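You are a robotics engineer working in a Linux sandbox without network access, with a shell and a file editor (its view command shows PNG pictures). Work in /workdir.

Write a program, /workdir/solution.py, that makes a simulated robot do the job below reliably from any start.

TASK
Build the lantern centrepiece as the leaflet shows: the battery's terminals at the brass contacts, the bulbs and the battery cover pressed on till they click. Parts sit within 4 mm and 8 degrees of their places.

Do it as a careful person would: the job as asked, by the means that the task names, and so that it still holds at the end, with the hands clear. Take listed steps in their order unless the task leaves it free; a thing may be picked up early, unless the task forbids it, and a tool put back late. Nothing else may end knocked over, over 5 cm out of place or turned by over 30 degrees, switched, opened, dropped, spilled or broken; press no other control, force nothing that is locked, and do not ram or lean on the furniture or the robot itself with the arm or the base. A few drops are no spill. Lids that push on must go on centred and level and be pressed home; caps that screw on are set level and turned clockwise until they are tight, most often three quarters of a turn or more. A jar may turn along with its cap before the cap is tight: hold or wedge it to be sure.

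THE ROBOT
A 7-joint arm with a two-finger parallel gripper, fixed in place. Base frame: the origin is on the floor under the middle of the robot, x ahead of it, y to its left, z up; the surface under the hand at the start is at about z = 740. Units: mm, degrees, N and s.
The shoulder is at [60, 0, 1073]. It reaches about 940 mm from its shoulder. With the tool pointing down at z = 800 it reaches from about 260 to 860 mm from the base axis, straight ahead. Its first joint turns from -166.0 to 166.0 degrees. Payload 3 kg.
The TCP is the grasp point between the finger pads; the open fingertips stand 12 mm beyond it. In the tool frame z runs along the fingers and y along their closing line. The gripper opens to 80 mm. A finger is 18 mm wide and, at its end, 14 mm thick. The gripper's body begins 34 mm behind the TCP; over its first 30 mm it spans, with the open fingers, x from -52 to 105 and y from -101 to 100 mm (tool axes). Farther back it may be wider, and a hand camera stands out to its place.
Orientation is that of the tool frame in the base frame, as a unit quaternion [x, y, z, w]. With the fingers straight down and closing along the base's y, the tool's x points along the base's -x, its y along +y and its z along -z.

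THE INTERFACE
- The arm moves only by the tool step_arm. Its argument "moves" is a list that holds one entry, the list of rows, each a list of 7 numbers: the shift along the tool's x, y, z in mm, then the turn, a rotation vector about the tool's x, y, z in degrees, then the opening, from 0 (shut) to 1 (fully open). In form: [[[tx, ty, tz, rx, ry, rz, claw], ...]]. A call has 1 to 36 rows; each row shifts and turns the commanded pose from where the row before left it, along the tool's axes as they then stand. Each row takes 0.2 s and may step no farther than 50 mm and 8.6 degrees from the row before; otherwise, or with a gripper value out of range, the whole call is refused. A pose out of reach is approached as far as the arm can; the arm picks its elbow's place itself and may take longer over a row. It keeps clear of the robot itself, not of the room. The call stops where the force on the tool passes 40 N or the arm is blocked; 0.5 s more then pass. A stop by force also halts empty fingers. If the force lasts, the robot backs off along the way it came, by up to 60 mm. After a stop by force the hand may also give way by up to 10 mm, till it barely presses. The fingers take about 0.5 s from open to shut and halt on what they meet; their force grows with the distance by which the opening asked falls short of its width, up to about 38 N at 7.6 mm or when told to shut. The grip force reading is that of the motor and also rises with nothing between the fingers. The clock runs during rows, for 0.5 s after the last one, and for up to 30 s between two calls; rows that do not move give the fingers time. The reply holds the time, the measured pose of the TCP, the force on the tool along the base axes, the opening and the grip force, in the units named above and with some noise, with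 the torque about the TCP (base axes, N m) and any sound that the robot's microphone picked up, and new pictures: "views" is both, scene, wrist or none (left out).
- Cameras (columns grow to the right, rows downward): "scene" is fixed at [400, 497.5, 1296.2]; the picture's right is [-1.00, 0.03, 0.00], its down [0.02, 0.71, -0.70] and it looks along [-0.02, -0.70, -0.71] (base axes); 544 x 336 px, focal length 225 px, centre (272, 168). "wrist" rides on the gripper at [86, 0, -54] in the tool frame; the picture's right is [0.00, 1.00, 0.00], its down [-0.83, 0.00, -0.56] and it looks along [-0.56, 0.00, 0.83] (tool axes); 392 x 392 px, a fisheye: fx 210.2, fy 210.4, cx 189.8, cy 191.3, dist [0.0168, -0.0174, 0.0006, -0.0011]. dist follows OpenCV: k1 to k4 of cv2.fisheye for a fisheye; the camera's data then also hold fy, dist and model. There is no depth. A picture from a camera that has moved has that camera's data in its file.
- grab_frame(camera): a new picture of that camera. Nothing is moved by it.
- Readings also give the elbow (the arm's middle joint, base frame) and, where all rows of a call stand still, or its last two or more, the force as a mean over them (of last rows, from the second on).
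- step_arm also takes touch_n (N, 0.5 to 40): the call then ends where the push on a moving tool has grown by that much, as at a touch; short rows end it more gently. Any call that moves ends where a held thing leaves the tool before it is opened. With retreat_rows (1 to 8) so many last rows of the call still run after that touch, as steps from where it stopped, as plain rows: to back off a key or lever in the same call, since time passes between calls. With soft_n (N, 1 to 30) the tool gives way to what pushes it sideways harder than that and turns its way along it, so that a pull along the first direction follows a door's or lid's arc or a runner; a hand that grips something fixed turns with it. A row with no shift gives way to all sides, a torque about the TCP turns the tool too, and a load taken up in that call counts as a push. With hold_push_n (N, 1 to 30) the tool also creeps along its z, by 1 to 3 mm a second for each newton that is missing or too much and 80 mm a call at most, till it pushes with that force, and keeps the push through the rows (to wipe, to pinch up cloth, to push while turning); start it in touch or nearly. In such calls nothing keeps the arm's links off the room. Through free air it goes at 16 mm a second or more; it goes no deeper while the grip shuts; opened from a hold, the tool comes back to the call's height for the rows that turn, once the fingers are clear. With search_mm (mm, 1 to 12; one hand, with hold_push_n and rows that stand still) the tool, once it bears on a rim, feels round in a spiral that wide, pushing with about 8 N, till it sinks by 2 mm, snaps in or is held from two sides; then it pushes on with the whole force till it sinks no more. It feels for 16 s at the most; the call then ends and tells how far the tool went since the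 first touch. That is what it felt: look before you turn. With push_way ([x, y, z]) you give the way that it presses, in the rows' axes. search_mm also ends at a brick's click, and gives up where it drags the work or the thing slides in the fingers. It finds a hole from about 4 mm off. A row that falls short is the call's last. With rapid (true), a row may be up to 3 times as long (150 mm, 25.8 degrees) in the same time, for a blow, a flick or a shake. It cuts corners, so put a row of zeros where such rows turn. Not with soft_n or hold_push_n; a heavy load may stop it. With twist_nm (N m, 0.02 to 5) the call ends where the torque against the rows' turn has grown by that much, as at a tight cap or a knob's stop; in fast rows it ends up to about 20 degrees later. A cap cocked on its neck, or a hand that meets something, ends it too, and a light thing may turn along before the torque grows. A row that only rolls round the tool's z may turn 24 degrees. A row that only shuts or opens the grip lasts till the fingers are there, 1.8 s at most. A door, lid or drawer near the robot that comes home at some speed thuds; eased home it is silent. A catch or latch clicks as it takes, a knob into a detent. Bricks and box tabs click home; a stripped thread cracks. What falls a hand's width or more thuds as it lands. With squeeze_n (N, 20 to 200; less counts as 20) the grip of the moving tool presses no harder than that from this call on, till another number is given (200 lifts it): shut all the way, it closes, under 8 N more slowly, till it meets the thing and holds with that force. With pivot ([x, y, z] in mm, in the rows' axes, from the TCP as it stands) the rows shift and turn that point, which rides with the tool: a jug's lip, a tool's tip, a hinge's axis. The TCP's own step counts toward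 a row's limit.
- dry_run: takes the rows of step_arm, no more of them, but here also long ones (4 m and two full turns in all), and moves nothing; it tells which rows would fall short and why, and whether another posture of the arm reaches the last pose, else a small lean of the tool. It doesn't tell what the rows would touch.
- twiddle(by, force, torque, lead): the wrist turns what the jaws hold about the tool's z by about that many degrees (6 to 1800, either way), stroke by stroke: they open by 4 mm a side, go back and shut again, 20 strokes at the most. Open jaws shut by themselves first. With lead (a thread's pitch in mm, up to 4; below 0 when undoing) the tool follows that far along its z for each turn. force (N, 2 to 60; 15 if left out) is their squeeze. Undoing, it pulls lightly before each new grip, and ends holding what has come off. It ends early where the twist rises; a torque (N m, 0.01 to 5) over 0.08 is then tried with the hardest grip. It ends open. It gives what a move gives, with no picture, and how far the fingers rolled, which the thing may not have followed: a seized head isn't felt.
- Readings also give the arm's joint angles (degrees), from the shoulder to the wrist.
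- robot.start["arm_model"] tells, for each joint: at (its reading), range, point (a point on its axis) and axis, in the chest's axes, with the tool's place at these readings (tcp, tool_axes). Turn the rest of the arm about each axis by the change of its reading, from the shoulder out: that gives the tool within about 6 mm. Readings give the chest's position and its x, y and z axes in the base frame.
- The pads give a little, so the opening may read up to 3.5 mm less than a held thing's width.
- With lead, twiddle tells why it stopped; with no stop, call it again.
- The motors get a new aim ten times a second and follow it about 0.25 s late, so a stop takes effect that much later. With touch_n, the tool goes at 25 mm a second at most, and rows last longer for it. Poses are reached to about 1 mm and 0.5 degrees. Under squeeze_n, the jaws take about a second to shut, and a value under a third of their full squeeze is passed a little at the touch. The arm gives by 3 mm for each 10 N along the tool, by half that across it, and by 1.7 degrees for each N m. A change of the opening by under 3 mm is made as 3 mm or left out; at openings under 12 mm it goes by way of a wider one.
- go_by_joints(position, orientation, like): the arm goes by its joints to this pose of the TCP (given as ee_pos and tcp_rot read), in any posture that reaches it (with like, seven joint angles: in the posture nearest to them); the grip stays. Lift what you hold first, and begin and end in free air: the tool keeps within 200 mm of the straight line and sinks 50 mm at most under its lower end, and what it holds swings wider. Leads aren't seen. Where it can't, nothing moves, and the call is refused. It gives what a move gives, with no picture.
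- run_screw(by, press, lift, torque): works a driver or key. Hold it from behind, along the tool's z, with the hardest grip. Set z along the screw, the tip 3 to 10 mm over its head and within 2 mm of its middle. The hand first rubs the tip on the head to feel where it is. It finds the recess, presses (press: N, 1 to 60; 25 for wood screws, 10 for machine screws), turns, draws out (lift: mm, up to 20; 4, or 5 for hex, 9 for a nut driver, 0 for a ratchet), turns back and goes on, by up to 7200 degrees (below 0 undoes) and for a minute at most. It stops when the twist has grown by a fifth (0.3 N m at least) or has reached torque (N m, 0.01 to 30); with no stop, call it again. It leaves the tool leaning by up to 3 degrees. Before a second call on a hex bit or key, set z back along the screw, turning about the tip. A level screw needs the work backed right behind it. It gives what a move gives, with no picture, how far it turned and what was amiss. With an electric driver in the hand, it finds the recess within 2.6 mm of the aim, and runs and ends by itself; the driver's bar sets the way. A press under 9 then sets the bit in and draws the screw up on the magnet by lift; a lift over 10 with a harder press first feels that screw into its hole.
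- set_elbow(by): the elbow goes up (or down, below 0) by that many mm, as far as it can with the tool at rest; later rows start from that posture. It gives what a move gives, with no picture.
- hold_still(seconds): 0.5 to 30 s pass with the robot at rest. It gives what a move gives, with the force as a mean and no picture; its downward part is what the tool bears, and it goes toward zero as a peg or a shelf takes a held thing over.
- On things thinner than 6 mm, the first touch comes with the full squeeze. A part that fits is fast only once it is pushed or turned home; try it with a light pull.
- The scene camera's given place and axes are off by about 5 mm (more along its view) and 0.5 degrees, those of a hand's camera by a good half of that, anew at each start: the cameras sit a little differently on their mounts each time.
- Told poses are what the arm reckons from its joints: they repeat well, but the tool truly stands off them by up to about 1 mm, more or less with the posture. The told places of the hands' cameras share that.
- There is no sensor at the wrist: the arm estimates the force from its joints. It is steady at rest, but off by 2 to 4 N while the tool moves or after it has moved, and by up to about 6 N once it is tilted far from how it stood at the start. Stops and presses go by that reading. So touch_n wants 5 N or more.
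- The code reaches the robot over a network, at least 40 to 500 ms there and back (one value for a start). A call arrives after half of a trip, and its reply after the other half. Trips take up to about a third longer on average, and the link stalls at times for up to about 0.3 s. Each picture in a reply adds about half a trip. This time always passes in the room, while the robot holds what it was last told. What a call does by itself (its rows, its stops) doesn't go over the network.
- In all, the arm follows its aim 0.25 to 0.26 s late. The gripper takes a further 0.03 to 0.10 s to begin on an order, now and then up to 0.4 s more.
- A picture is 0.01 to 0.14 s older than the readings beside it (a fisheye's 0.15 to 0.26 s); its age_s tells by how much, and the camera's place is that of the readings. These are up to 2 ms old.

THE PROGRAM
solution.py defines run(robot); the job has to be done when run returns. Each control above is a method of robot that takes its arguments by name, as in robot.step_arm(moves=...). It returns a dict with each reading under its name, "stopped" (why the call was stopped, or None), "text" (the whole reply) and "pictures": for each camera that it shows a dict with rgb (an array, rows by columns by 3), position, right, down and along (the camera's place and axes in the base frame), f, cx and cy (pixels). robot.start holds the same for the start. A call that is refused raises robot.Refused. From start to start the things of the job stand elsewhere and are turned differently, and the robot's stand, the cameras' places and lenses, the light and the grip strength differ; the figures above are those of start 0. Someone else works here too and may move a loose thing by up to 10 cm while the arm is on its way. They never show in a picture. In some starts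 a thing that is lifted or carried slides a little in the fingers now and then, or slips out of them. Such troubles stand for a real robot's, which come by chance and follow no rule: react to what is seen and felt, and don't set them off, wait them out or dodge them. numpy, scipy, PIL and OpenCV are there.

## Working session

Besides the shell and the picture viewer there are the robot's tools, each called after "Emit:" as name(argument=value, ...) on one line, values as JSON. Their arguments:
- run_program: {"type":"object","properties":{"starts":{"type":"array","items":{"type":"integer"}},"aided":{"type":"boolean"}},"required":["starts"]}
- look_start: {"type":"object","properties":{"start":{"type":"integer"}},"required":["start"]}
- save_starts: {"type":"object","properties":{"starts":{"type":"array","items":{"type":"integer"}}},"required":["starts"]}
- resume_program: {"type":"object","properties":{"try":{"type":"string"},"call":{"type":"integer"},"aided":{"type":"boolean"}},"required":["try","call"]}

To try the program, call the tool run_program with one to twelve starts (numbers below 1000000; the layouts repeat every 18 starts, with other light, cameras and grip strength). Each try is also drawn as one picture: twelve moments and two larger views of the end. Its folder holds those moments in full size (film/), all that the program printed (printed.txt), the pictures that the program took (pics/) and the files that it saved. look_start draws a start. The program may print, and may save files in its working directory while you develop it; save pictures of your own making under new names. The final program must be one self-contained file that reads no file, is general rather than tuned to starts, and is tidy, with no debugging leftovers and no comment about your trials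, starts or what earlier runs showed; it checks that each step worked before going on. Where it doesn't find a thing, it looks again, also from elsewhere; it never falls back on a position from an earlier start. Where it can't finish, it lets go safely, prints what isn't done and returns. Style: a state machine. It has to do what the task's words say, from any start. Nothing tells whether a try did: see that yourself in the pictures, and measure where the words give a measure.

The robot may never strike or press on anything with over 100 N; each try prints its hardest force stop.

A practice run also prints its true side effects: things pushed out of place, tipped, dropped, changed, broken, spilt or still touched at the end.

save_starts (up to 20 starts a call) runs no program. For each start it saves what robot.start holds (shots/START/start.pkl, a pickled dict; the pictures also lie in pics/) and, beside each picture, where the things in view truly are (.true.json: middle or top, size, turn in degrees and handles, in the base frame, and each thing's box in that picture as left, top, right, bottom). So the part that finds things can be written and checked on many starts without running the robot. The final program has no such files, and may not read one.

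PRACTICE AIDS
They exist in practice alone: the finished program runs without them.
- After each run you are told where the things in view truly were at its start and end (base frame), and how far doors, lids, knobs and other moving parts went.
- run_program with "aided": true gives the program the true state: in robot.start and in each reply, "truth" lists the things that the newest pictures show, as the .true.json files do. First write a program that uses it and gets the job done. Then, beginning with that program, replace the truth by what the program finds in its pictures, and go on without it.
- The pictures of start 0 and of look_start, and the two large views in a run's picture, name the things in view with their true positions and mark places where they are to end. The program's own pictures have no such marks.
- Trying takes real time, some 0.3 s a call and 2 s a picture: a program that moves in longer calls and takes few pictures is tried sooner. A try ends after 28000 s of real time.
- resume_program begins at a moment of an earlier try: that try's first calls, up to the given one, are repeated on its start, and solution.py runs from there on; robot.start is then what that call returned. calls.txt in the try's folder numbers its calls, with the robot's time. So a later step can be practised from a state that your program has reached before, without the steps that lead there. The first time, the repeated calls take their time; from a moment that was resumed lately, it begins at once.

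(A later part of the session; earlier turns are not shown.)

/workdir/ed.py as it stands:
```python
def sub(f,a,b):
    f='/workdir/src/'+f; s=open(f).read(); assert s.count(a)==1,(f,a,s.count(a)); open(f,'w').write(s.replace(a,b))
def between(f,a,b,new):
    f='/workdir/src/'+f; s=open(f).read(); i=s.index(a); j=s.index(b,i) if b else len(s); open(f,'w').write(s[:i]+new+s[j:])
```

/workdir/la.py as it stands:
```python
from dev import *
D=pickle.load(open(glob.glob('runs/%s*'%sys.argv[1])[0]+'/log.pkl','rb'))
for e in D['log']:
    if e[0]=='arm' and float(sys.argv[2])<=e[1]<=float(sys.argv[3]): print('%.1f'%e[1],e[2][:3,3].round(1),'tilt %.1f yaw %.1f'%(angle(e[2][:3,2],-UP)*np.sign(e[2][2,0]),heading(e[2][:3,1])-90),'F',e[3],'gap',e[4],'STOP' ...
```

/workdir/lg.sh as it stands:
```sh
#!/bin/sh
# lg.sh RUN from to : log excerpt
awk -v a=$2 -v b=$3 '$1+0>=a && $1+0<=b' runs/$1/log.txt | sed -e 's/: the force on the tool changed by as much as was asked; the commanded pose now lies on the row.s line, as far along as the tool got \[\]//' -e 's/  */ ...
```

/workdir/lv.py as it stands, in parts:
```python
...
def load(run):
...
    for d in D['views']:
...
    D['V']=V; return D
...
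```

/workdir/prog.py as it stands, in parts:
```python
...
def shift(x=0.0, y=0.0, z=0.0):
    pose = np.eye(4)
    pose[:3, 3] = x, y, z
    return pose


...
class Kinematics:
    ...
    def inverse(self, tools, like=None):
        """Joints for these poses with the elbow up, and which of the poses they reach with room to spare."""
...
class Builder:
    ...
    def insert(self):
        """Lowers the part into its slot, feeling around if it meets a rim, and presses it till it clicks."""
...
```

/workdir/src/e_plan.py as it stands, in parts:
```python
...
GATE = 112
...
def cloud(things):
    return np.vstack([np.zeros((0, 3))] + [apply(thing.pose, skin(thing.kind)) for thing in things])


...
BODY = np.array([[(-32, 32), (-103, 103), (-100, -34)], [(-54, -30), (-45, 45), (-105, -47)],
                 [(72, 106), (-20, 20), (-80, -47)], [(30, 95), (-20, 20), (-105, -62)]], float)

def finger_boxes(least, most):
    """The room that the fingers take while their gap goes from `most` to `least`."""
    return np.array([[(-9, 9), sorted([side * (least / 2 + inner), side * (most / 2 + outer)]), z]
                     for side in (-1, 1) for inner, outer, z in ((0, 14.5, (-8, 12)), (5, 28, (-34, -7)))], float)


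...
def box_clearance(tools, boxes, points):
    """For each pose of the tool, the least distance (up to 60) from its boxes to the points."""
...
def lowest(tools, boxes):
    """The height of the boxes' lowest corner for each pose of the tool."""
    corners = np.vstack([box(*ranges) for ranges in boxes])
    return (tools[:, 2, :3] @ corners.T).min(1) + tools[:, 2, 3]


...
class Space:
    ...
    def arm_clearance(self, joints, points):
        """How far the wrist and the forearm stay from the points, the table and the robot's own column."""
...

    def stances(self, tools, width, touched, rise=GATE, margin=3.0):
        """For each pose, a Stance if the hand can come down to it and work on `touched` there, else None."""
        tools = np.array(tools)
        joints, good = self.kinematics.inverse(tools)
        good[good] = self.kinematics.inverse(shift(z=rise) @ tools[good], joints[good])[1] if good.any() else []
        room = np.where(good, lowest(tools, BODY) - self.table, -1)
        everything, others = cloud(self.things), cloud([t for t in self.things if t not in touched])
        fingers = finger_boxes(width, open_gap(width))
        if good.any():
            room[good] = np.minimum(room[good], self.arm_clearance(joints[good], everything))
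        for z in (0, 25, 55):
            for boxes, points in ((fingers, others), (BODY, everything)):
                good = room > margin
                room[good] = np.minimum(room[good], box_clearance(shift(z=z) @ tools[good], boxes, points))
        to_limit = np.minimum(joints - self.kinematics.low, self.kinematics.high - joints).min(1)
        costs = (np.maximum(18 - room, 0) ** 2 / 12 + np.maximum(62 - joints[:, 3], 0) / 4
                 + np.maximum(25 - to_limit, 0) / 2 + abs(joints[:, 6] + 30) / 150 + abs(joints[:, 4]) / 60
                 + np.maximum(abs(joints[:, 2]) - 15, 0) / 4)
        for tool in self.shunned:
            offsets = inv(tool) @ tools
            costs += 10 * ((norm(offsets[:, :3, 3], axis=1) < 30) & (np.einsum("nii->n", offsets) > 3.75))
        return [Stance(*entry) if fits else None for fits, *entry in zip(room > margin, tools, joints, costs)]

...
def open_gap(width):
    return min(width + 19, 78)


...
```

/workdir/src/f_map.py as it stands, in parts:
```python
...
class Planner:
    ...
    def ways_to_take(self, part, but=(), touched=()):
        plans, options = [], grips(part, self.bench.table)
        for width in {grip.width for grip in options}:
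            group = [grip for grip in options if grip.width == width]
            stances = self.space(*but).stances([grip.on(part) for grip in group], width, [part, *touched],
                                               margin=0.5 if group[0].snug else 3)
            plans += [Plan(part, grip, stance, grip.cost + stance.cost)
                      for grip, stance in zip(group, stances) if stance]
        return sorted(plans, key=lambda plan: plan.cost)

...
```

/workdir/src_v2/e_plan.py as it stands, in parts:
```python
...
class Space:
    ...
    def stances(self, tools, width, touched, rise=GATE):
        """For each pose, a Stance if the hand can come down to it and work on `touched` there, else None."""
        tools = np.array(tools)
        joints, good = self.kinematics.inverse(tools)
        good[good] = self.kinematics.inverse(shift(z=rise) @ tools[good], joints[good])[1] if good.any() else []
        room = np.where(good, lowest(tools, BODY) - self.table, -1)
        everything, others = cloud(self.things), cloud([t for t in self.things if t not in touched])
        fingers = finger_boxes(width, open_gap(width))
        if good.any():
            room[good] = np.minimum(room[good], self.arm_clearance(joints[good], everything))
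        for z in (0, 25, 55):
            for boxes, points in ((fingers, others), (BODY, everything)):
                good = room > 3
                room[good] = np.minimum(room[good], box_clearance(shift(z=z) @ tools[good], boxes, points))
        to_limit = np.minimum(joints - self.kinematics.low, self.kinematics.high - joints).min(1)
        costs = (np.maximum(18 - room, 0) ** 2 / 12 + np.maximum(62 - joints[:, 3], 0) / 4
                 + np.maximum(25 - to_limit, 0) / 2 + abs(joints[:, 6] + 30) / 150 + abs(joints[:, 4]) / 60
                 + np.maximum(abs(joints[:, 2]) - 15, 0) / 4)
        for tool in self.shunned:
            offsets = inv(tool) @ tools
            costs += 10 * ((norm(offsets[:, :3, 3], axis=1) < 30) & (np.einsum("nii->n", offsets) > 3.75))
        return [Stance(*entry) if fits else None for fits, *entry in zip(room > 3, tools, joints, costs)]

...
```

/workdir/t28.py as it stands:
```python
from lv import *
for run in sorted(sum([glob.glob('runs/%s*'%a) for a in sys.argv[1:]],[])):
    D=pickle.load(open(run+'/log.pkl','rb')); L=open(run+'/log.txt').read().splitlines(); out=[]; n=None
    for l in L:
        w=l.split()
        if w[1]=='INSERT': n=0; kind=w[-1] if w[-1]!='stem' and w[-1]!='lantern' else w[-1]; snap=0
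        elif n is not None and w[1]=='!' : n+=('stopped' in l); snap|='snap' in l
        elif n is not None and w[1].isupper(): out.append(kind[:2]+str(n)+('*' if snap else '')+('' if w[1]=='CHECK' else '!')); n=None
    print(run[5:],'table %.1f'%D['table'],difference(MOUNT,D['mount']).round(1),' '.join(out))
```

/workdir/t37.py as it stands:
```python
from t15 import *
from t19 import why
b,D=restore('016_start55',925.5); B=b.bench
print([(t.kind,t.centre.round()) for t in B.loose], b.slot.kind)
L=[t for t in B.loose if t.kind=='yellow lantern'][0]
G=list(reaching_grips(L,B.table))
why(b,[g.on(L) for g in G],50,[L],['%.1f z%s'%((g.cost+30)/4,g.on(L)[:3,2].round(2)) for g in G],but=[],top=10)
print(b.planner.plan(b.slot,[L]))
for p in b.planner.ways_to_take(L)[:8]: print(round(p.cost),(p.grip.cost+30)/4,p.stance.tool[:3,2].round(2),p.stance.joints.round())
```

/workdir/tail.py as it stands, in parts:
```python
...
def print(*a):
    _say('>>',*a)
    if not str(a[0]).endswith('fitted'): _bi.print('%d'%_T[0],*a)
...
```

```bash
cd /workdir && ./lg.sh 018_start55 925 1000 200; python3 la.py 018_start55 930 965 j | cut -c1-170
```

```text
 925.4 CHOOSE call 1 
 925.4 plan yellow lantern [937 -166 763] cost 81 tilt -35 aside
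 925.4 APPROACH call 1 yellow lantern
 938.1 loc found_again yellow lantern [0] [-0.43 -0.96 -0.06 0 0 0.37] sup [0.93]
 941.4 loc approach yellow lantern [0, 1] [0.02 -0.18 -0.29 0 0 0.09] sup [0.90 0.77]
 941.4 GRASP call 8 yellow lantern
 952.6 hold yellow lantern [2] [-0.02 0.23 0.58 -0.02 -0.05 0.01] sup 0.63 gap 50.0
 952.6 PUT_ASIDE call 14 yellow lantern
 967.6 hold yellow lantern [3] [-0.01 0.18 0.56 -0.01 -0.07 0.02] sup 0.61 gap 50.0
 974.1 ! stopped in row 18 [528.2 -315.0 776.2] F [-0.7 -0.6 1.1] gap 50.0
 978.3 >> yellow lantern put aside
 978.3 cpu 5
 978.3 CHOOSE call 23 yellow lantern
 978.3 plan yellow lantern [520 -310 764] cost 5 tilt 0 
 978.3 APPROACH call 23 yellow lantern
 986.2 loc found_again yellow lantern [4] [0.22 -0.93 -0.14 0 0 0.14] sup [0.92]
 989.3 loc approach yellow lantern [4, 5] [-0.12 -0.05 -0.28 0 0 0.13] sup [0.91 0.70]
 989.3 GRASP call 29 yellow lantern
 999.4 hold yellow lantern [6] [0.06 -0.01 0.32 0 -0.06 0] sup 0.56 gap 51.0
 999.4 CARRY call 35 yellow lantern
930.4 [ 287.6 -549.8 1029.9] tilt 0.0 yaw -67.4 F [ 0.6 -0.5  1.1] gap 69.0  [-66.  10.  -2. 112.   0.  58.  -0.]
932.9 [ 639.8 -447.2  967.9] tilt -18.9 yaw 15.4 F [ 0.7 -1.5 -0.8] gap 69.0  [-40.  30.   2.  96.  13.  37. -64.]
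935.4 [ 869.1 -155.1  887.8] tilt 35.0 yaw -264.9 F [-0.7 -1.   0.9] gap 69.0  [ -12.   51.    2.   80.   26.   16. -128.]
936.8 [ 928.  -167.   887.9] tilt -34.8 yaw -265.1 F [ 2.5 -0.6 -1.4] gap 69.0  [ -11.   66.   -1.   53.   21.   29. -122.]
938.1 [ 928.1 -167.1  888.2] tilt -34.9 yaw -265.1 F [ 2.4 -0.7 -1.3] gap 69.0  [ -11.   66.   -0.   53.   21.   29. -122.]
940.1 [ 926.9 -167.1  813.5] tilt 34.9 yaw -265.2 F [ 1.3 -1.7  0.6] gap 57.6  [ -11.   76.    0.   46.   20.   26. -122.]
941.4 [ 927.  -167.   813.8] tilt 34.9 yaw -265.2 F [ 1.3 -1.6  0.7] gap 57.6  [ -11.   76.    0.   46.   20.   26. -122.]
943.8 [ 918.1 -168.8  789.2] tilt 35.0 yaw -264.8 F [-0.6 -0.6  1.4] gap 57.6  [ -12.   76.    2.   48.   20.   23. -124.]
946.4 [ 927.  -167.1  775.5] tilt 34.9 yaw -265.4 F [ 1.2 -0.3  0.1] gap 57.6  [ -12.   85.    1.   35.   19.   28. -120.]
948.4 [ 927.3 -167.1  776. ] tilt 35.0 yaw -265.4 F [ 1.2 -0.3  0.7] gap 50.0  [ -12.   85.    1.   35.   18.   28. -120.]
949.6 [ 927.1 -166.9  790.5] tilt 35.0 yaw -265.4 F [ 0.  -0.9 -0.2] gap 50.0  [ -12.   81.    1.   40.   19.   26. -121.]
951.4 [ 927.3 -167.9  887.4] tilt 35.0 yaw -265.2 F [ 0.8 -0.5  1.5] gap 50.0  [ -10.   66.   -2.   54.   22.   28. -122.]
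952.6 [ 927.3 -168.   887.5] tilt 35.0 yaw -265.4 F [ 0.8 -0.6  1.3] gap 50.0  [ -10.   66.   -2.   54.   22.   28. -122.]
959.2 [ 799.2 -143.6  888.1] tilt 35.0 yaw -265.4 F [ 2.  -2.9  0. ] gap 50.0  [ -17.   40.    9.  101.   30.    7. -135.]
962.7 [ 707.7 -213.1  847.5] tilt -13.6 yaw -4.5 F [0.1 1.3 0. ] gap 50.0  [-23.  39.   2.  96.  17.  46. -28.]
```

View /workdir/runs/018_start55/film.png

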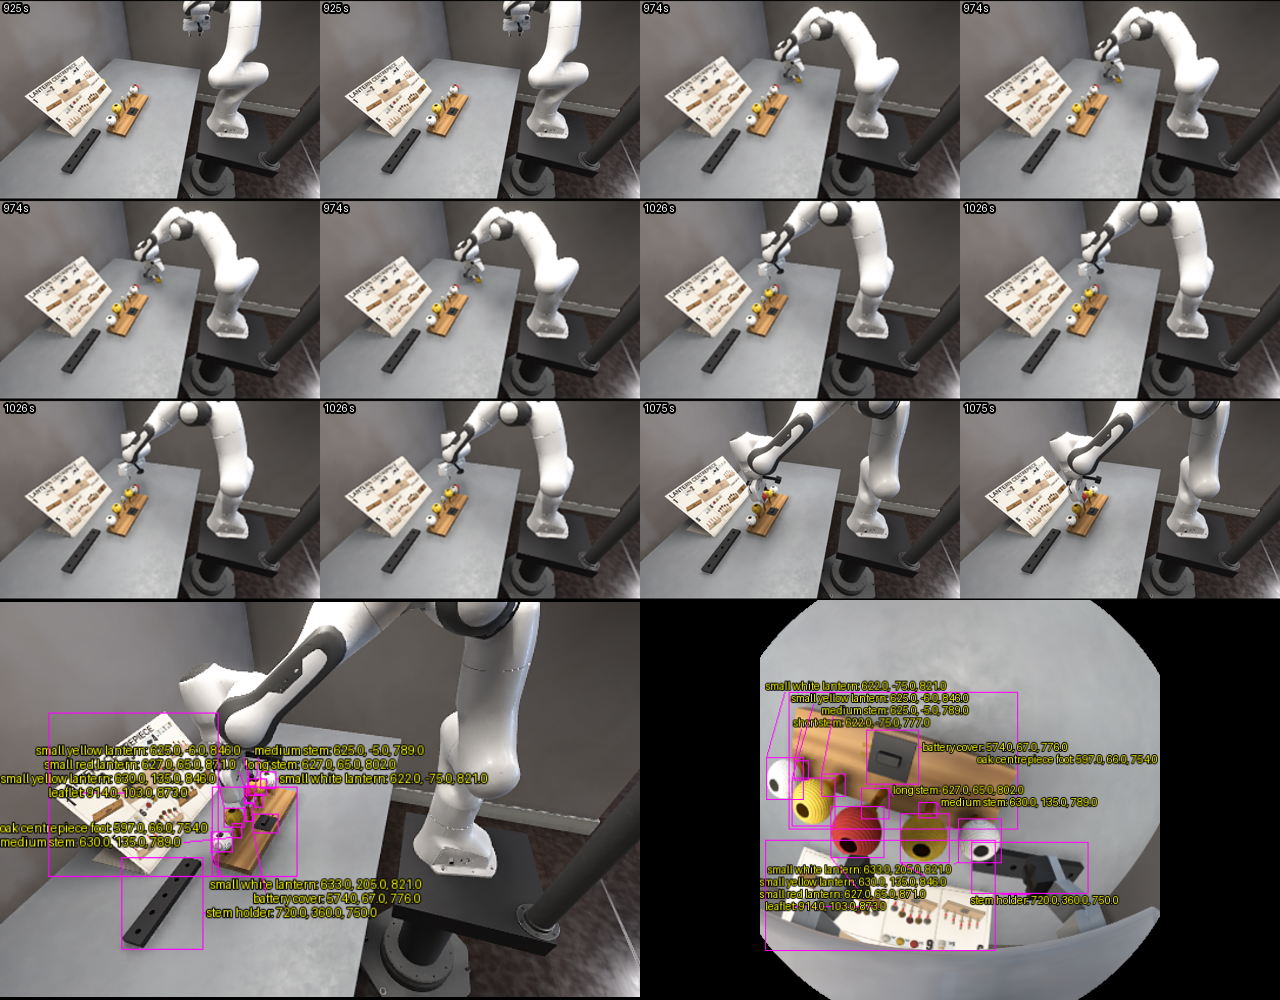

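```bash
cd /workdir && export OMP_NUM_THREADS=1 OPENBLAS_NUM_THREADS=1 && cat > /tmp/e.py <<'E'
import sys; sys.path.insert(0,'/workdir')
from ed import *
f='e_plan.py'
between(f,'    def stances(self, tools, width, touched, rise=GATE, margin=3.0):','        to_limit = np.minimum','''    def stances(self, tools, width, touched, rise=GATE, body=BODY):
        """For each pose, a Stance if the hand can come down to it and work on `touched` there, else None."""
        tools = np.array(tools)
        joints, good = self.kinematics.inverse(tools)
        good[good] = self.kinematics.inverse(shift(z=rise) @ tools[good], joints[good])[1] if good.any() else []
        room = np.where(good, lowest(tools, body) - self.table, -1)
        everything, others = cloud(self.things), cloud([t for t in self.things if t not in touched])
        fingers = finger_boxes(width, open_gap(width))
        if good.any():
            room[good] = np.minimum(room[good], self.arm_clearance(joints[good], everything))
        for z in (0, 25, 55):
            for boxes, points in ((fingers, others), (body, everything)):
                good = room > 3
                room[good] = np.minimum(room[good], box_clearance(shift(z=z) @ tools[good], boxes, points))
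''')
sub(f,'zip(room > margin, tools','zip(room > 3, tools')
sub(f,'''

def finger_boxes(''','''# The same with no allowance for its rounded edges, for grips that can be had no other way.
LEAN_BODY = BODY + [5, -5]


def finger_boxes(''')
f='f_map.py'
sub(f,'margin=0.5 if group[0].snug else 3)','body=LEAN_BODY if group[0].snug else BODY)')
E
python3 /tmp/e.py && sed -n '/^# Boxes in the tool/,/^def finger/p' src/e_plan.py && ./build.sh tail.py && python3 t37.py | tail -8 | cut -c1-200
```

```text
# Boxes in the tool's frame, as ranges of x, y and z: body, connector, camera and its stalk.
BODY = np.array([[(-32, 32), (-103, 103), (-100, -34)], [(-54, -30), (-45, 45), (-105, -47)],
                 [(72, 106), (-20, 20), (-80, -47)], [(30, 95), (-20, 20), (-105, -62)]], float)
# The same with no allowance for its rounded edges, for grips that can be had no other way.
LEAN_BODY = BODY + [5, -5]


def finger_boxes(least, most):
55 15.268011797788953 [ 0.57  0.02 -0.82] [ -12.   84.    3.   36.   13.   26. -115.]
55 15.268011797788953 [ 0.57  0.05 -0.82] [ -12.   86.    3.   33.   16.   28. -120.]
57 16.05538232848233 [ 0.59  0.05 -0.81] [ -13.   84.    3.   37.   17.   26. -121.]
57 16.05538232848233 [ 0.59  0.02 -0.81] [ -12.   83.    3.   39.   14.   24. -116.]
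57 16.055382328482327 [ 0.58  0.08 -0.81] [ -13.   85.    4.   35.   19.   28. -126.]
57 16.854703347378663 [ 0.59  0.11 -0.8 ] [ -13.   85.    4.   35.   23.   28. -132.]
58 16.854703347378663 [ 0.6   0.08 -0.8 ] [ -13.   83.    4.   38.   21.   25. -128.]
58 16.854703347378667 [ 0.6   0.05 -0.8 ] [ -13.   82.    4.   40.   18.   23. -123.]
```

Emit:
run_program(starts=[68,73,74,75], aided=true)

```text
start 68: the program ran to its end; ended at 891 s after 728 calls; force stops 0; side effects: none; picture: runs/019_start68/film.png
truly, at the start (base frame, mm): oak centrepiece foot middle [401.0, -226.0, 754.0], turned 14.0 degrees; short stem middle [770.0, -131.0, 769.0], turned -132.0 degrees; small white lantern middle [436.0, -614.0, 763.0], turned -136.0 degrees; medium stem middle [727.0, -312.0, 781.0], turned 63.0 degrees; small yellow lantern middle [241.0, -439.0, 763.0], turned -102.0 degrees; long stem middle [503.0, 17.0, 794.0], turned 106.0 degrees; small red lantern middle [371.0, -539.0, 763.0], turned -143.0 degrees; medium stem middle [731.0, -165.0, 781.0], turned 128.0 degrees; small yellow lantern middle [328.0, -639.0, 763.0], turned 31.0 degrees; short stem middle [833.0, -338.0, 769.0], turned 121.0 degrees; small white lantern middle [124.0, -488.0, 763.0], turned -29.0 degrees; block battery middle [457.0, -525.0, 748.0], turned 175.0 degrees; lantern bulb middle [654.0, -137.0, 748.0], turned -108.0 degrees; lantern bulb middle [620.0, -75.0, 748.0], turned -165.0 degrees; lantern bulb middle [856.0, -56.0, 748.0], turned 11.0 degrees; lantern bulb middle [678.0, -85.0, 748.0], turned 120.0 degrees
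truly, at the end (base frame, mm): oak centrepiece foot middle [401.0, -226.0, 754.0], turned 14.0 degrees; short stem middle [530.0, -162.0, 777.0], turned 168.0 degrees; small white lantern middle [529.0, -162.0, 821.0], turned -91.0 degrees; small yellow lantern middle [326.0, -213.0, 846.0], turned -75.0 degrees; long stem middle [394.0, -196.0, 802.0], turned 62.0 degrees; small red lantern middle [394.0, -197.0, 871.0], turned -114.0 degrees; medium stem middle [461.0, -179.0, 789.0], turned 118.0 degrees; small yellow lantern middle [461.0, -180.0, 846.0], turned 74.0 degrees; small white lantern middle [257.0, -230.0, 821.0], turned -164.0 degrees; battery cover middle [407.0, -248.0, 776.0], turned -166.0 degrees
140 pressing the battery home
497 pressing the bulb home
645 bulb put aside
890 The centrepiece is built.

start 73: the program ran to its end; ended at 989 s after 698 calls; force stops 0; side effects: none; picture: runs/019_start73/film.png
truly, at the start (base frame, mm): oak centrepiece foot middle [597.0, 66.0, 754.0], turned -92.0 degrees; short stem middle [549.0, 276.0, 769.0], turned -105.0 degrees; small white lantern middle [738.0, -287.0, 763.0], turned 17.0 degrees; medium stem middle [706.0, -7.0, 781.0], turned -62.0 degrees; small yellow lantern middle [493.0, -202.0, 763.0], turned 14.0 degrees; long stem middle [647.0, 482.0, 794.0], turned 137.0 degrees; small red lantern middle [658.0, -166.0, 763.0], turned 67.0 degrees; medium stem middle [664.0, 423.0, 781.0], turned -165.0 degrees; small yellow lantern middle [937.0, -166.0, 763.0], turned 59.0 degrees; short stem middle [492.0, 36.0, 769.0], turned 27.0 degrees; small white lantern middle [496.0, -370.0, 763.0], turned -151.0 degrees; block battery middle [755.0, -88.0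, 748.0], turned -84.0 degrees; lantern bulb middle [501.0, 212.0, 748.0], turned 142.0 degrees; lantern bulb middle [392.0, 246.0, 748.0], turned 113.0 degrees; lantern bulb middle [569.0, 329.0, 748.0], turned 28.0 degrees; lantern bulb middle [622.0, 292.0, 748.0], turned 123.0 degrees
truly, at the end (base frame, mm): oak centrepiece foot middle [597.0, 66.0, 754.0], turned -92.0 degrees; short stem middle [622.0, -75.0, 777.0], turned -166.0 degrees; small white lantern middle [632.0, 205.0, 821.0], turned 73.0 degrees; medium stem middle [629.0, 135.0, 789.0], turned -50.0 degrees; small yellow lantern middle [629.0, 135.0, 846.0], turned 72.0 degrees; long stem middle [627.0, 65.0, 802.0], turned 108.0 degrees; small red lantern middle [627.0, 64.0, 871.0], turned 158.0 degrees; medium stem middle [624.0, -5.0, 789.0], turned 134.0 degrees; small yellow lantern middle [625.0, -5.0, 846.0], turned -92.0 degrees; small white lantern middle [622.0, -76.0, 821.0], turned -89.0 degrees; battery cover middle [574.0, 67.0, 776.0], turned -92.0 degrees; stem holder middle [720.0, 360.0, 750.0], turned -90.0 degrees; leaflet middle [914.0, 104.0, 873.0], turned -89.0 degrees
893 yellow lantern put aside
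988 The centrepiece is built.

start 74: the program ran to its end; ended at 996 s after 728 calls; force stops 0; side effects: none; picture: runs/019_start74/film.png
truly, at the start (base frame, mm): oak centrepiece foot middle [465.0, 116.0, 754.0], turned 176.0 degrees; short stem middle [676.0, 282.0, 769.0], turned -126.0 degrees; small white lantern middle [649.0, -253.0, 763.0], turned -128.0 degrees; medium stem middle [733.0, 296.0, 781.0], turned 180.0 degrees; small yellow lantern middle [525.0, -28.0, 763.0], turned 180.0 degrees; long stem middle [518.0, 611.0, 794.0], turned -114.0 degrees; small red lantern middle [600.0, -54.0, 763.0], turned 90.0 degrees; medium stem middle [819.0, 443.0, 781.0], turned 178.0 degrees; small yellow lantern middle [674.0, -136.0, 763.0], turned -59.0 degrees; short stem middle [516.0, 243.0, 769.0], turned -139.0 degrees; small white lantern middle [447.0, -225.0, 763.0], turned 38.0 degrees; block battery middle [727.0, 18.0, 748.0], turned 2.0 degrees; lantern bulb middle [609.0, 239.0, 748.0], turned 20.0 degrees; lantern bulb middle [432.0, 373.0, 748.0], turned 26.0 degrees; lantern bulb middle [496.0, 457.0, 748.0], turned 19.0 degrees; lantern bulb middle [572.0, 343.0, 748.0], turned -165.0 degrees
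truly, at the end (base frame, mm): oak centrepiece foot middle [465.0, 116.0, 754.0], turned 176.0 degrees; short stem middle [323.0, 94.0, 777.0], turned 54.0 degrees; small white lantern middle [323.0, 95.0, 821.0], turned 91.0 degrees; medium stem middle [393.0, 90.0, 789.0], turned 85.0 degrees; small yellow lantern middle [533.0, 80.0, 846.0], turned 173.0 degrees; long stem middle [463.0, 85.0, 802.0], turned -162.0 degrees; small red lantern middle [463.0, 85.0, 871.0], turned 77.0 degrees; medium stem middle [533.0, 80.0, 789.0], turned -18.0 degrees; small yellow lantern middle [393.0, 90.0, 846.0], turned -48.0 degrees; short stem middle [603.0, 76.0, 777.0], turned -156.0 degrees; small white lantern middle [603.0, 76.0, 821.0], turned 63.0 degrees; lantern bulb middle [323.0, 94.0, 813.0], turned 87.0 degrees; battery cover middle [466.0, 138.0, 776.0], turned 177.0 degrees
189 medium stem put aside
324 the medium stem is not where it was seen
424 yellow lantern put aside
424 approach: no free way for the arm
846 the white lantern has slid in the fingers
995 The centrepiece is built.

start 75: the program ran to its end; ended at 944 s after 756 calls; force stops 0; side effects: none; picture: runs/019_start75/film.png
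truly, at the start (base frame, mm): oak centrepiece foot middle [605.0, 138.0, 754.0], turned -99.0 degrees; short stem middle [606.0, 574.0, 769.0], turned -60.0 degrees; small white lantern middle [810.0, -115.0, 763.0], turned -71.0 degrees; medium stem middle [753.0, 134.0, 781.0], turned 22.0 degrees; small yellow lantern middle [610.0, -99.0, 763.0], turned -50.0 degrees; long stem middle [712.0, 581.0, 794.0], turned -128.0 degrees; small red lantern middle [696.0, -127.0, 763.0], turned -100.0 degrees; medium stem middle [759.0, 243.0, 781.0], turned 17.0 degrees; small yellow lantern middle [791.0, -258.0, 763.0], turned 39.0 degrees; short stem middle [842.0, 190.0, 769.0], turned 159.0 degrees; small white lantern middle [700.0, -303.0, 763.0], turned 48.0 degrees; block battery middle [853.0, 68.0, 748.0], turned 101.0 degrees; lantern bulb middle [480.0, 298.0, 748.0], turned -62.0 degrees; lantern bulb middle [594.0, 360.0, 748.0], turned 16.0 degrees; lantern bulb middle [626.0, 495.0, 748.0], turned -42.0 degrees; lantern bulb middle [684.0, 383.0, 748.0], turned -97.0 degrees
truly, at the end (base frame, mm): oak centrepiece foot middle [605.0, 138.0, 754.0], turned -99.0 degrees; short stem middle [612.0, -5.0, 777.0], turned -117.0 degrees; small white lantern middle [612.0, -6.0, 821.0], turned -50.0 degrees; medium stem middle [647.0, 202.0, 789.0], turned 30.0 degrees; small yellow lantern middle [625.0, 63.0, 846.0], turned -104.0 degrees; long stem middle [635.0, 133.0, 802.0], turned 14.0 degrees; small red lantern middle [636.0, 132.0, 871.0], turned -65.0 degrees; medium stem middle [624.0, 64.0, 789.0], turned 6.0 degrees; small yellow lantern middle [647.0, 201.0, 846.0], turned 74.0 degrees; short stem middle [658.0, 271.0, 777.0], turned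 -170.0 degrees; small white lantern middle [659.0, 271.0, 821.0], turned 96.0 degrees; battery cover middle [583.0, 142.0, 776.0], turned 81.0 degrees; stem holder middle [820.0, 460.0, 750.0], turned -90.0 degrees
171 medium stem put aside
203 short stem put aside
573 bulb put aside
707 bulb put aside
944 The centrepiece is built.
```

```bash
cd /workdir && export OMP_NUM_THREADS=1 OPENBLAS_NUM_THREADS=1 && python3 t28.py 019 | cut -c1-260; ./lg.sh 019_start68 100 160 200; python3 la.py 019_start68 122 142 | cut -c1-120; ./lg.sh 019_start74 310 470 220
```

```text
019_start68 table 739.7 [ 1.4  0.3 -7.9 -0.1 -0.2 -0.3] ba0 co1* st1 st1 st1 st0 st1 bu2* bu1 bu1* bu1* bu1* la1 la1 la1 la1 la1
019_start73 table 739.4 [-0.5 -1.  -5.3 -0.4  0.1 -0.1] ba0 co1* st1 st1 st1 st1 st0 bu1* bu1* bu3* bu1* bu3* la1 la1 la1 la1 la1
019_start74 table 740.4 [ 3.5  4.5 -5.  -0.4  0.   0. ] ba0 co1* st0 st1 st1 st1 st1 bu1* bu1* bu1* bu2* bu1* la1 la0 la1 la1 la1
019_start75 table 740.1 [-0.5 -3.3 -3.2 -0.3  0.  -0.3] ba0 co1* st0 st1 st0 st0 st1 bu1* bu1* bu1* bu1* bu1* la1 la1 la1 la1 la1
 109.2 loc found_again battery [20] [1.00 -1.21 0.03 0 0 0.17] sup [0.76]
 111.8 loc approach battery [20, 21] [0.24 0.09 -0.02 0 0 -0.03] sup [0.75 0.76]
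 111.8 GRASP call 51 battery
 120.9 hold battery [22] [-0.26 -0.01 -0.40 0 -0.08 0] sup 0.70 gap 25.5
 120.9 CARRY call 58 battery
 128.2 hold battery [23] [-0.05 -0.08 -0.26 0.01 -0.01 0.01] sup 0.81 gap 25.5
 128.2 loc follow_foot foot [23] [-0.16 -0.29 -0.34 0 0 -0.01] sup [0.89]
 128.2 INSERT call 63 battery
 131.2 hold battery [24] [-0.07 -0.08 -0.21 -0.01 -0.02 0.02] sup 0.70 gap 25.5
 131.2 loc follow_foot foot [24] [-0.21 -0.14 -0.73 0 0 0.03] sup [0.84]
 137.8 CHECK call 71 battery
 140.0 loc follow_foot foot [25] [-0.03 0.09 -0.63 0 0 -0.01] sup [0.85]
 140.0 loc standing_proud battery [25] [-0.19 -0.79 0.33 0 0 0.08] sup [0.53]
 140.0 loc standing_proud battery [25] [-0.88 -0.85 0.46 0 0 0.05] sup [0.90]
 140.0 loc standing_proud battery [25] [0.18 -0.49 -0.16 0 0 0.03] sup [0.58]
 140.0 PRESS call 73 battery
 140.0 >> pressing the battery home
 149.9 ! stopped in row 11 [406.5 -248.2 777.4] F [-1.8 0.0 1.4] gap 0.0
 156.4 CHECK call 85 battery
 158.5 loc follow_foot foot [26] [0.56 -0.15 -0.42 0 0 -0.01] sup [0.61]
 158.5 loc follow_foot foot [26] [1.17 -0.25 -0.27 0 0 -0.03] sup [0.65]
 158.5 loc standing_proud battery [26] [0.49 -0.71 0.28 0 0 0] sup [0.68]
 158.5 loc standing_proud battery [26] [-0.47 -0.62 -2.29 0 0 -0.04] sup [0.60]
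 158.5 loc standing_proud battery [26] [0.43 0.30 0.58 0 0 0.03] sup [0.29]
 158.5 >> battery fitted
 158.5 CHOOSE call 87 battery
 158.5 plan cover [557 -347 751] cost 1 tilt -0 
 158.5 APPROACH call 87 cover
122.6 [ 511.8 -410.6  852.4] tilt 26.8 yaw -32.5 F [-3.2 -0.7  0.1] gap 25.5  
124.1 [ 539.6 -327.7  866.8] tilt 35.0 yaw -72.0 F [-0.5 -0.5  0.2] gap 25.5  
125.6 [ 511.5 -285.2  871.2] tilt 43.1 yaw -120.1 F [-0.1  1.3 -0.2] gap 25.5  
127.1 [ 407.2 -247.2  849.1] tilt 40.1 yaw -165.9 F [ 1.4 -0.7  0.2] gap 25.5  
128.2 [ 407.4 -247.2  848.9] tilt 40.1 yaw -165.8 F [ 1.4 -0.7 -0.2] gap 25.5  
130.1 [ 406.7 -248.3  800.9] tilt 40.1 yaw -165.8 F [ 0.   1.  -0.1] gap 25.5  
131.2 [ 407.1 -247.9  800.6] tilt 40.1 yaw -165.8 F [-0.8  1.   0. ] gap 25.5  
132.3 [ 406.2 -248.7  792.8] tilt 40.1 yaw -165.9 F [0.  0.8 0.2] gap 25.5  
133.1 [ 407.1 -247.7  790.6] tilt 39.8 yaw -165.9 F [-1.1  0.1  0.5] gap 25.5  
133.9 [ 406.  -247.8  789.4] tilt 40.1 yaw -165.9 F [-0.2  0.3  0.2] gap 25.5  
135.2 [ 406.7 -248.6  784.9] tilt 40.1 yaw -165.9 F [-0.3  0.2  1.1] gap 25.5  
136.4 [ 406.7 -248.6  784.9] tilt 40.1 yaw -165.9 F [-0.3  0.1  1.4] gap 45.6  
137.8 [ 406.3 -248.   824.4] tilt 39.9 yaw -165.8 F [-0.4  1.1  1.1] gap 45.6  
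138.9 [ 406.4 -248.1  824.4] tilt 40.1 yaw -165.9 F [-0.5  1.1  1.3] gap 45.6  
140.0 [ 407.4 -247.9  869.6] tilt 40.1 yaw -165.9 F [-0.6  1.6 -1.7] gap 45.6  
141.5 [ 407.4 -248.1  869.4] tilt 40.1 yaw -165.9 F [-0.8  1.5 -1.9] gap 0.0  
 310.8 ! stopped in row 18 [324.1 94.3 792.8] F [0.0 0.2 1.0] gap 26.5
 313.5 CHECK call 173 short stem
 316.0 loc follow_foot foot [47] [-0.03 -0.19 0.62 0 0 0.04] sup [0.71]
 316.0 loc standing_proud short stem [47] [0.06 -0.06 0.93 0 0 0] sup [0.74]
 316.0 loc standing_proud short stem [47] [0.62 0.23 -2.54 0 0 -0.01] sup [0.74]
 316.0 loc standing_proud short stem [47] [0.17 -0.27 -0.34 0 0 0] sup [0.23]
 316.0 >> short stem fitted
 316.0 CHOOSE call 175 short stem
 316.0 plan medium stem [540 -156 782] cost 0 tilt 0 
 316.0 APPROACH call 175 medium stem
 324.1 loc found_again medium stem [48] [-1.04 -2.18 -0.02 0 0 -0.10] sup [0.20]
 324.1 loc found_again medium stem [48] [0.30 -0.77 0.01 0 0 0.17] sup [0.14]
 324.1 loc found_again medium stem [48] [0.61 1.26 0.04 0 0 0.03] sup [0.17]
 324.1 loc found_again medium stem [48] [1.60 -1.74 0.01 0 0 -0.31] sup [0.17]
 324.1 loc found_again medium stem [48] [-0.17 0.99 0.05 0 0 -0.16] sup [0.24]
 324.1 >> the medium stem is not where it was seen
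 324.1 SEARCH call 178 medium stem
 333.0 loc follow_foot foot [50, 51] [-0.68 0.10 -0.08 0 0 0] sup [0.78 0.78]
 333.0 map foot[465 115 754] leaflet[920 47 873] yellow lantern[674 -137 764] yellow lantern[525 -28 764] white lantern[649 -253 764] white lantern[448 -225 764] holder[721 460 750] red lantern[600 -55 764] long stem[518
 333.0 CHOOSE call 184 medium stem
 333.0 plan medium stem [820 443 782] cost 11 tilt -32 
 333.0 APPROACH call 184 medium stem
 340.9 loc found_again medium stem [52] [-0.06 0.34 0.16 0 0 -0.46] sup [0.76]
 343.7 loc approach medium stem [52, 53] [-0.19 0.15 0.71 0 0 -0.52] sup [0.72 0.67]
 343.7 GRASP call 190 medium stem
 354.1 hold medium stem [54] [-0.49 -0.03 -1.16 -0.01 0.03 0] sup 0.66 gap 26.5
 354.1 CARRY call 197 medium stem
 362.9 hold medium stem [55] [-0.48 -0.03 -1.23 0.02 0.06 -0.01] sup 0.76 gap 26.5
 362.9 loc follow_foot foot [55] [0.25 -0.59 -0.48 0 0 -0.06] sup [0.74]
 362.9 INSERT call 201 medium stem
 365.9 hold medium stem [56] [-0.51 0.04 -1.24 -0.02 0.05 0.01] sup 0.74 gap 26.5
 365.9 loc follow_foot foot [56] [0.01 -0.22 -0.09 0 0 0.01] sup [0.68]
 365.9 loc follow_foot foot [56] [0.04 -0.29 -0.03 0 0 0.05] sup [0.67]
 373.7 ! stopped in row 18 [533.7 79.5 818.6] F [-0.8 1.6 2.6] gap 26.5
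 376.4 CHECK call 209 medium stem
 378.9 loc follow_foot foot [57] [0.11 0.18 0.19 0 0 0.03] sup [0.64]
 378.9 loc follow_foot foot [57] [0.08 0.21 0.11 0 0 0.04] sup [0.64]
 378.9 loc standing_proud medium stem [57] [-0.06 0.01 0.59 0 0 0] sup [0.74]
 378.9 loc standing_proud medium stem [57] [0.26 0.03 -0.44 0 0 0] sup [0.49]
 378.9 loc standing_proud medium stem [57] [0.12 -0.03 -0.43 0 0 0] sup [0.44]
 378.9 >> medium stem fitted
 378.9 CHOOSE call 211 medium stem
 378.9 plan yellow lantern [525 -28 764] cost 36 tilt -0 aside
 378.9 cpu 8
 378.9 APPROACH call 211 medium stem
 394.5 loc found_again yellow lantern [58] [0.58 0.10 0.02 0 0 -0.08] sup [0.96]
 397.3 loc approach yellow lantern [58, 59] [-0.01 0.06 0.08 0 0 0.07] sup [0.95 0.77]
 397.3 GRASP call 217 medium stem
 406.5 hold yellow lantern [60] [-0.22 0.01 -0.72 -0.01 0.11 0] sup 0.64 gap 51.2
 406.5 PUT_ASIDE call 223 medium stem
 414.9 hold yellow lantern [61] [-0.26 -0.04 -0.84 -0.02 0.10 0] sup 0.71 gap 51.2
 420.4 ! stopped in row 16 [478.0 282.0 764.3] F [0.9 0.1 1.3] gap 51.2
 424.8 >> yellow lantern put aside
 424.8 CHOOSE call 232 medium stem
 424.8 plan medium stem [519 -135 751] cost 17 tilt 30 
 424.8 APPROACH call 232 medium stem
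 424.8 >> approach: no free way for the arm
 424.8 RECOVER call 232 medium stem
 429.0 SEARCH call 234 medium stem
 438.9 loc follow_foot foot [62, 63] [-0.25 0.38 -0.23 0 0 0] sup [0.75 0.77]
 438.9 map foot[465 115 754] leaflet[920 47 873] yellow lantern[674 -137 764] white lantern[649 -253 764] white lantern[448 -225 764] holder[721 460 750] red lantern[600 -55 764] long stem[518 611 794] bulb[574 343 748] 
 438.9 CHOOSE call 240 medium stem
 438.9 plan medium stem [519 -135 751] cost 25 tilt -15 
 438.9 APPROACH call 240 medium stem
 445.2 loc found_again medium stem [65] [0.53 0.51 -0.04 0 0 0.29] sup [0.84]
 448.0 loc approach medium stem [65, 66] [-0.19 -0.29 0.17 0 0 -0.20] sup [0.79 0.71]
 448.0 GRASP call 245 medium stem
 459.2 hold medium stem [67] [-0.45 -0.03 -0.94 0 0.02 -0.01] sup 0.75 gap 26.2
 459.2 CARRY call 252 medium stem
 467.6 hold medium stem [68] [-0.25 -0.03 -0.39 0 0.08 -0.01] sup 0.58 gap 26.2
 467.6 loc follow_foot foot [68] [0.05 -0.74 -0.35 0 0 0.03] sup [0.86]
 467.6 INSERT call 258 medium stem
```

```bash
cd /workdir && export OMP_NUM_THREADS=1 OPENBLAS_NUM_THREADS=1 && ./lg.sh 019_start74 145 200 200; python3 la.py 019_start74 174 200 | cut -c1-120; cat > t39.py <<'E'
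from lv import *
D=load(sys.argv[1]); name=sys.argv[2]
for v in D['V'] if 'V' in D else D['views']:
    v=v if isinstance(v,dict) else v.__dict__
    if float(sys.argv[3])<=v['t']<=float(sys.argv[4]): print(v['idx'],v['t'],[(t['centre'],t.get('tilt')) for t in v['truth'] or [] if name in t['name']])
E
python3 t39.py 019_start74 'medium stem' 140 330; cat lv.py
```

```text
 146.0 CHECK call 69 battery
 148.5 loc follow_foot foot [25] [0.05 0.13 0.28 0 0 0.01] sup [0.84]
 148.5 loc standing_proud battery [25] [-0.07 0.27 0.85 0 0 -0.01] sup [0.63]
 148.5 loc standing_proud battery [25] [0.94 0.12 -1.48 0 0 -0.02] sup [0.65]
 148.5 loc standing_proud battery [25] [-0.19 -0.37 -0.07 0 0 -0.04] sup [0.22]
 148.5 >> battery fitted
 148.5 CHOOSE call 71 battery
 148.5 plan medium stem [733 295 782] cost 18 tilt -0 aside
 148.5 APPROACH call 71 cover
 158.1 loc found_again medium stem [26] [0.17 0.27 0.02 0 0 0.04] sup [0.82]
 161.2 loc approach medium stem [26, 27] [0.11 0.21 0.11 0 0 0.02] sup [0.81 0.76]
 161.2 GRASP call 77 cover
 171.6 hold medium stem [28] [-0.45 -0.36 -0.93 0.18 -0.02 0] sup 0.74 gap 26.5
 171.6 PUT_ASIDE call 84 cover
 179.1 hold medium stem [29] [-0.46 -0.50 -0.89 0.28 -0.04 0] sup 0.78 gap 26.5
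 185.7 ! stopped in row 17 [540.5 -155.5 810.1] F [-0.2 -0.3 2.2] gap 26.5
 189.5 >> medium stem put aside
 189.5 CHOOSE call 92 cover
 189.5 plan cover [745 190 752] cost 4 tilt 0 
 189.5 APPROACH call 92 cover
 196.0 loc found_again cover [30] [0.37 0.43 0.20 0 0 -0.06] sup [0.71]
 199.5 loc approach cover [30, 31] [0.12 0.01 0.20 0 0 0.02] sup [0.70 0.66]
 199.5 GRASP call 98 cover
175.5 [695.6  31.8 915.3] tilt 0.0 yaw 30.0 F [0.8 0.4 0.4] gap 26.5  
178.0 [ 540.8 -155.   896.6] tilt 0.5 yaw 0.3 F [ 0.9 -0.8 -0.1] gap 26.5  
179.1 [ 540.8 -155.   896.6] tilt 0.5 yaw 0.3 F [ 0.8 -0.8 -0.1] gap 26.5  
181.6 [ 539.7 -157.1  823.1] tilt -0.2 yaw -0.2 F [0.7 1.1 0.7] gap 26.5  
185.7 [ 540.5 -155.5  810.1] tilt -0.2 yaw -0.2 F [-0.2 -0.3  2.2] gap 26.5 STOP 
186.8 [ 540.4 -155.5  810.1] tilt -0.2 yaw -0.2 F [-0.2 -0.2  1. ] gap 46.5  
188.3 [ 540.  -155.6  850.4] tilt -0.2 yaw -0.2 F [ 0.5  0.4 -1.1] gap 46.5  
189.5 [ 539.7 -155.9  921.2] tilt -0.3 yaw -0.2 F [1.4 1.1 0.2] gap 46.5  
190.9 [ 539.9 -156.   921.6] tilt -0.2 yaw -0.2 F [0.9 0.9 1. ] gap 70.5  
192.5 [679.5 -13.2 908.2] tilt -0.2 yaw -3.8 F [-0.6 -0.8  0.9] gap 70.5  
194.8 [745.4 188.3 872.7] tilt -0.2 yaw -6.9 F [-0.7  0.5 -0.2] gap 70.5  
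196.0 [744.8 188.7 873.1] tilt -0.2 yaw -6.9 F [-0.7  0.7  0.3] gap 70.5  
198.4 [744.4 191.1 798.3] tilt 0.1 yaw -6.9 F [-0.5  0.   0.7] gap 50.5  
199.5 [744.4 191.1 798.3] tilt 0.1 yaw -6.9 F [-0.4  0.   0.7] gap 50.5  
25 147.2 [([733.0, 296.0, 781.0], 0), ([819.0, 443.0, 781.0], 0)]
26 158.1 [([733.0, 296.0, 781.0], 0), ([819.0, 443.0, 781.0], 0)]
27 161.2 [([733.0, 296.0, 781.0], 0), ([819.0, 443.0, 781.0], 0)]
28 171.6 [([732.0, 296.0, 893.0], 1), ([819.0, 443.0, 781.0], 0)]
29 179.1 [([540.0, -154.0, 868.0], 1), ([819.0, 443.0, 781.0], 0)]
30 196.0 [([519.0, -134.0, 751.0], 83), ([819.0, 443.0, 781.0], 0)]
31 199.5 [([519.0, -134.0, 751.0], 83), ([819.0, 443.0, 781.0], 0)]
32 209.9 [([519.0, -134.0, 751.0], 83), ([819.0, 443.0, 781.0], 0)]
33 215.3 [([519.0, -134.0, 751.0], 83), ([819.0, 443.0, 781.0], 0)]
34 218.2 [([519.0, -134.0, 751.0], 83), ([819.0, 443.0, 781.0], 0)]
35 235.3 [([519.0, -134.0, 751.0], 83), ([819.0, 443.0, 781.0], 0)]
36 242.0 [([519.0, -134.0, 751.0], 83), ([819.0, 443.0, 781.0], 0)]
37 245.0 [([519.0, -134.0, 751.0], 83), ([819.0, 443.0, 781.0], 0)]
38 255.5 [([519.0, -134.0, 751.0], 83), ([819.0, 443.0, 781.0], 0)]
39 258.5 [([519.0, -134.0, 751.0], 83), ([819.0, 443.0, 781.0], 0)]
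40 261.5 [([519.0, -134.0, 751.0], 83), ([819.0, 443.0, 781.0], 0)]
41 273.2 [([519.0, -134.0, 751.0], 83), ([819.0, 443.0, 781.0], 0)]
42 279.5 [([519.0, -134.0, 751.0], 83), ([819.0, 443.0, 781.0], 0)]
43 282.5 [([519.0, -134.0, 751.0], 83), ([819.0, 443.0, 781.0], 0)]
44 292.9 [([519.0, -134.0, 751.0], 83), ([819.0, 443.0, 781.0], 0)]
45 300.4 [([519.0, -134.0, 751.0], 83), ([819.0, 443.0, 781.0], 0)]
46 303.3 [([519.0, -134.0, 751.0], 83), ([819.0, 443.0, 781.0], 0)]
47 314.7 [([519.0, -134.0, 751.0], 83), ([819.0, 443.0, 781.0], 0)]
48 324.1 [([519.0, -134.0, 751.0], 83), ([819.0, 443.0, 781.0], 0)]
49 327.4 [([519.0, -134.0, 751.0], 83), ([819.0, 443.0, 781.0], 0)]
"""python3 lv.py RUN view-indices... : draws the logged fits in those views"""
from dev import *
def load(run):
    D=pickle.load(open(glob.glob('runs/%s*'%run)[0]+'/log.pkl','rb')); V=[]; O=D['optics']=Optics(D['mount'],D.get('zoom',1.))
    for d in D['views']:
        v=View.__new__(View); d.pop('mount',0); d.setdefault('told_focal',d.pop('focal',None)); v.__dict__.update(d); v.optics=O; v.image=v.image.astype(np.float32); v.held=v.held and Thing(*v.held); V.append(v)
    D['V']=V; return D
def fits(D,i):
    v=D['V'][i]
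    for e in D['log']:
        if e[0]=='loc' and e[6][-1]==i: yield e[2],Thing(e[3],e[5]),[Thing(*o) for o in e[8]]+([v.held] if v.held else [])
        if e[0]=='hold' and e[5][-1]==i: yield 'hold',Thing(e[2],v.tool@e[4]),[]
def picture(D,i,size=500,box=None,only=None):
    v=D['V'][i]; b=inv(v.camera); S=[]
    for who,t,oth in fits(D,i):
        if only and only not in t.kind: continue
        s=Sighting(v,t.shape,lambda x,t=t:b@t.pose,oth); s.measure(None,1.5); S.append(s)
    if not S: im=cv2.resize(v.image,(size,size)).astype(np.uint8)
    else: im=draw(v,S,size=size,box=box)
    cv2.putText(im,str(i),(4,16),0,.55,(255,255,0),2); return im
if __name__=='__main__':
    D=load(sys.argv[1]); A=sys.argv[2:]; ims=[]
    for a in A:
        a=a.split(':'); ims.append(picture(D,int(a[0]),500 if len(A)<=6 else 380,box=None if len(a)>1 else (196,196,196),only=a[1] if len(a)>1 else None))
    sheet(ims,3 if len(A)<=6 else 4)
```

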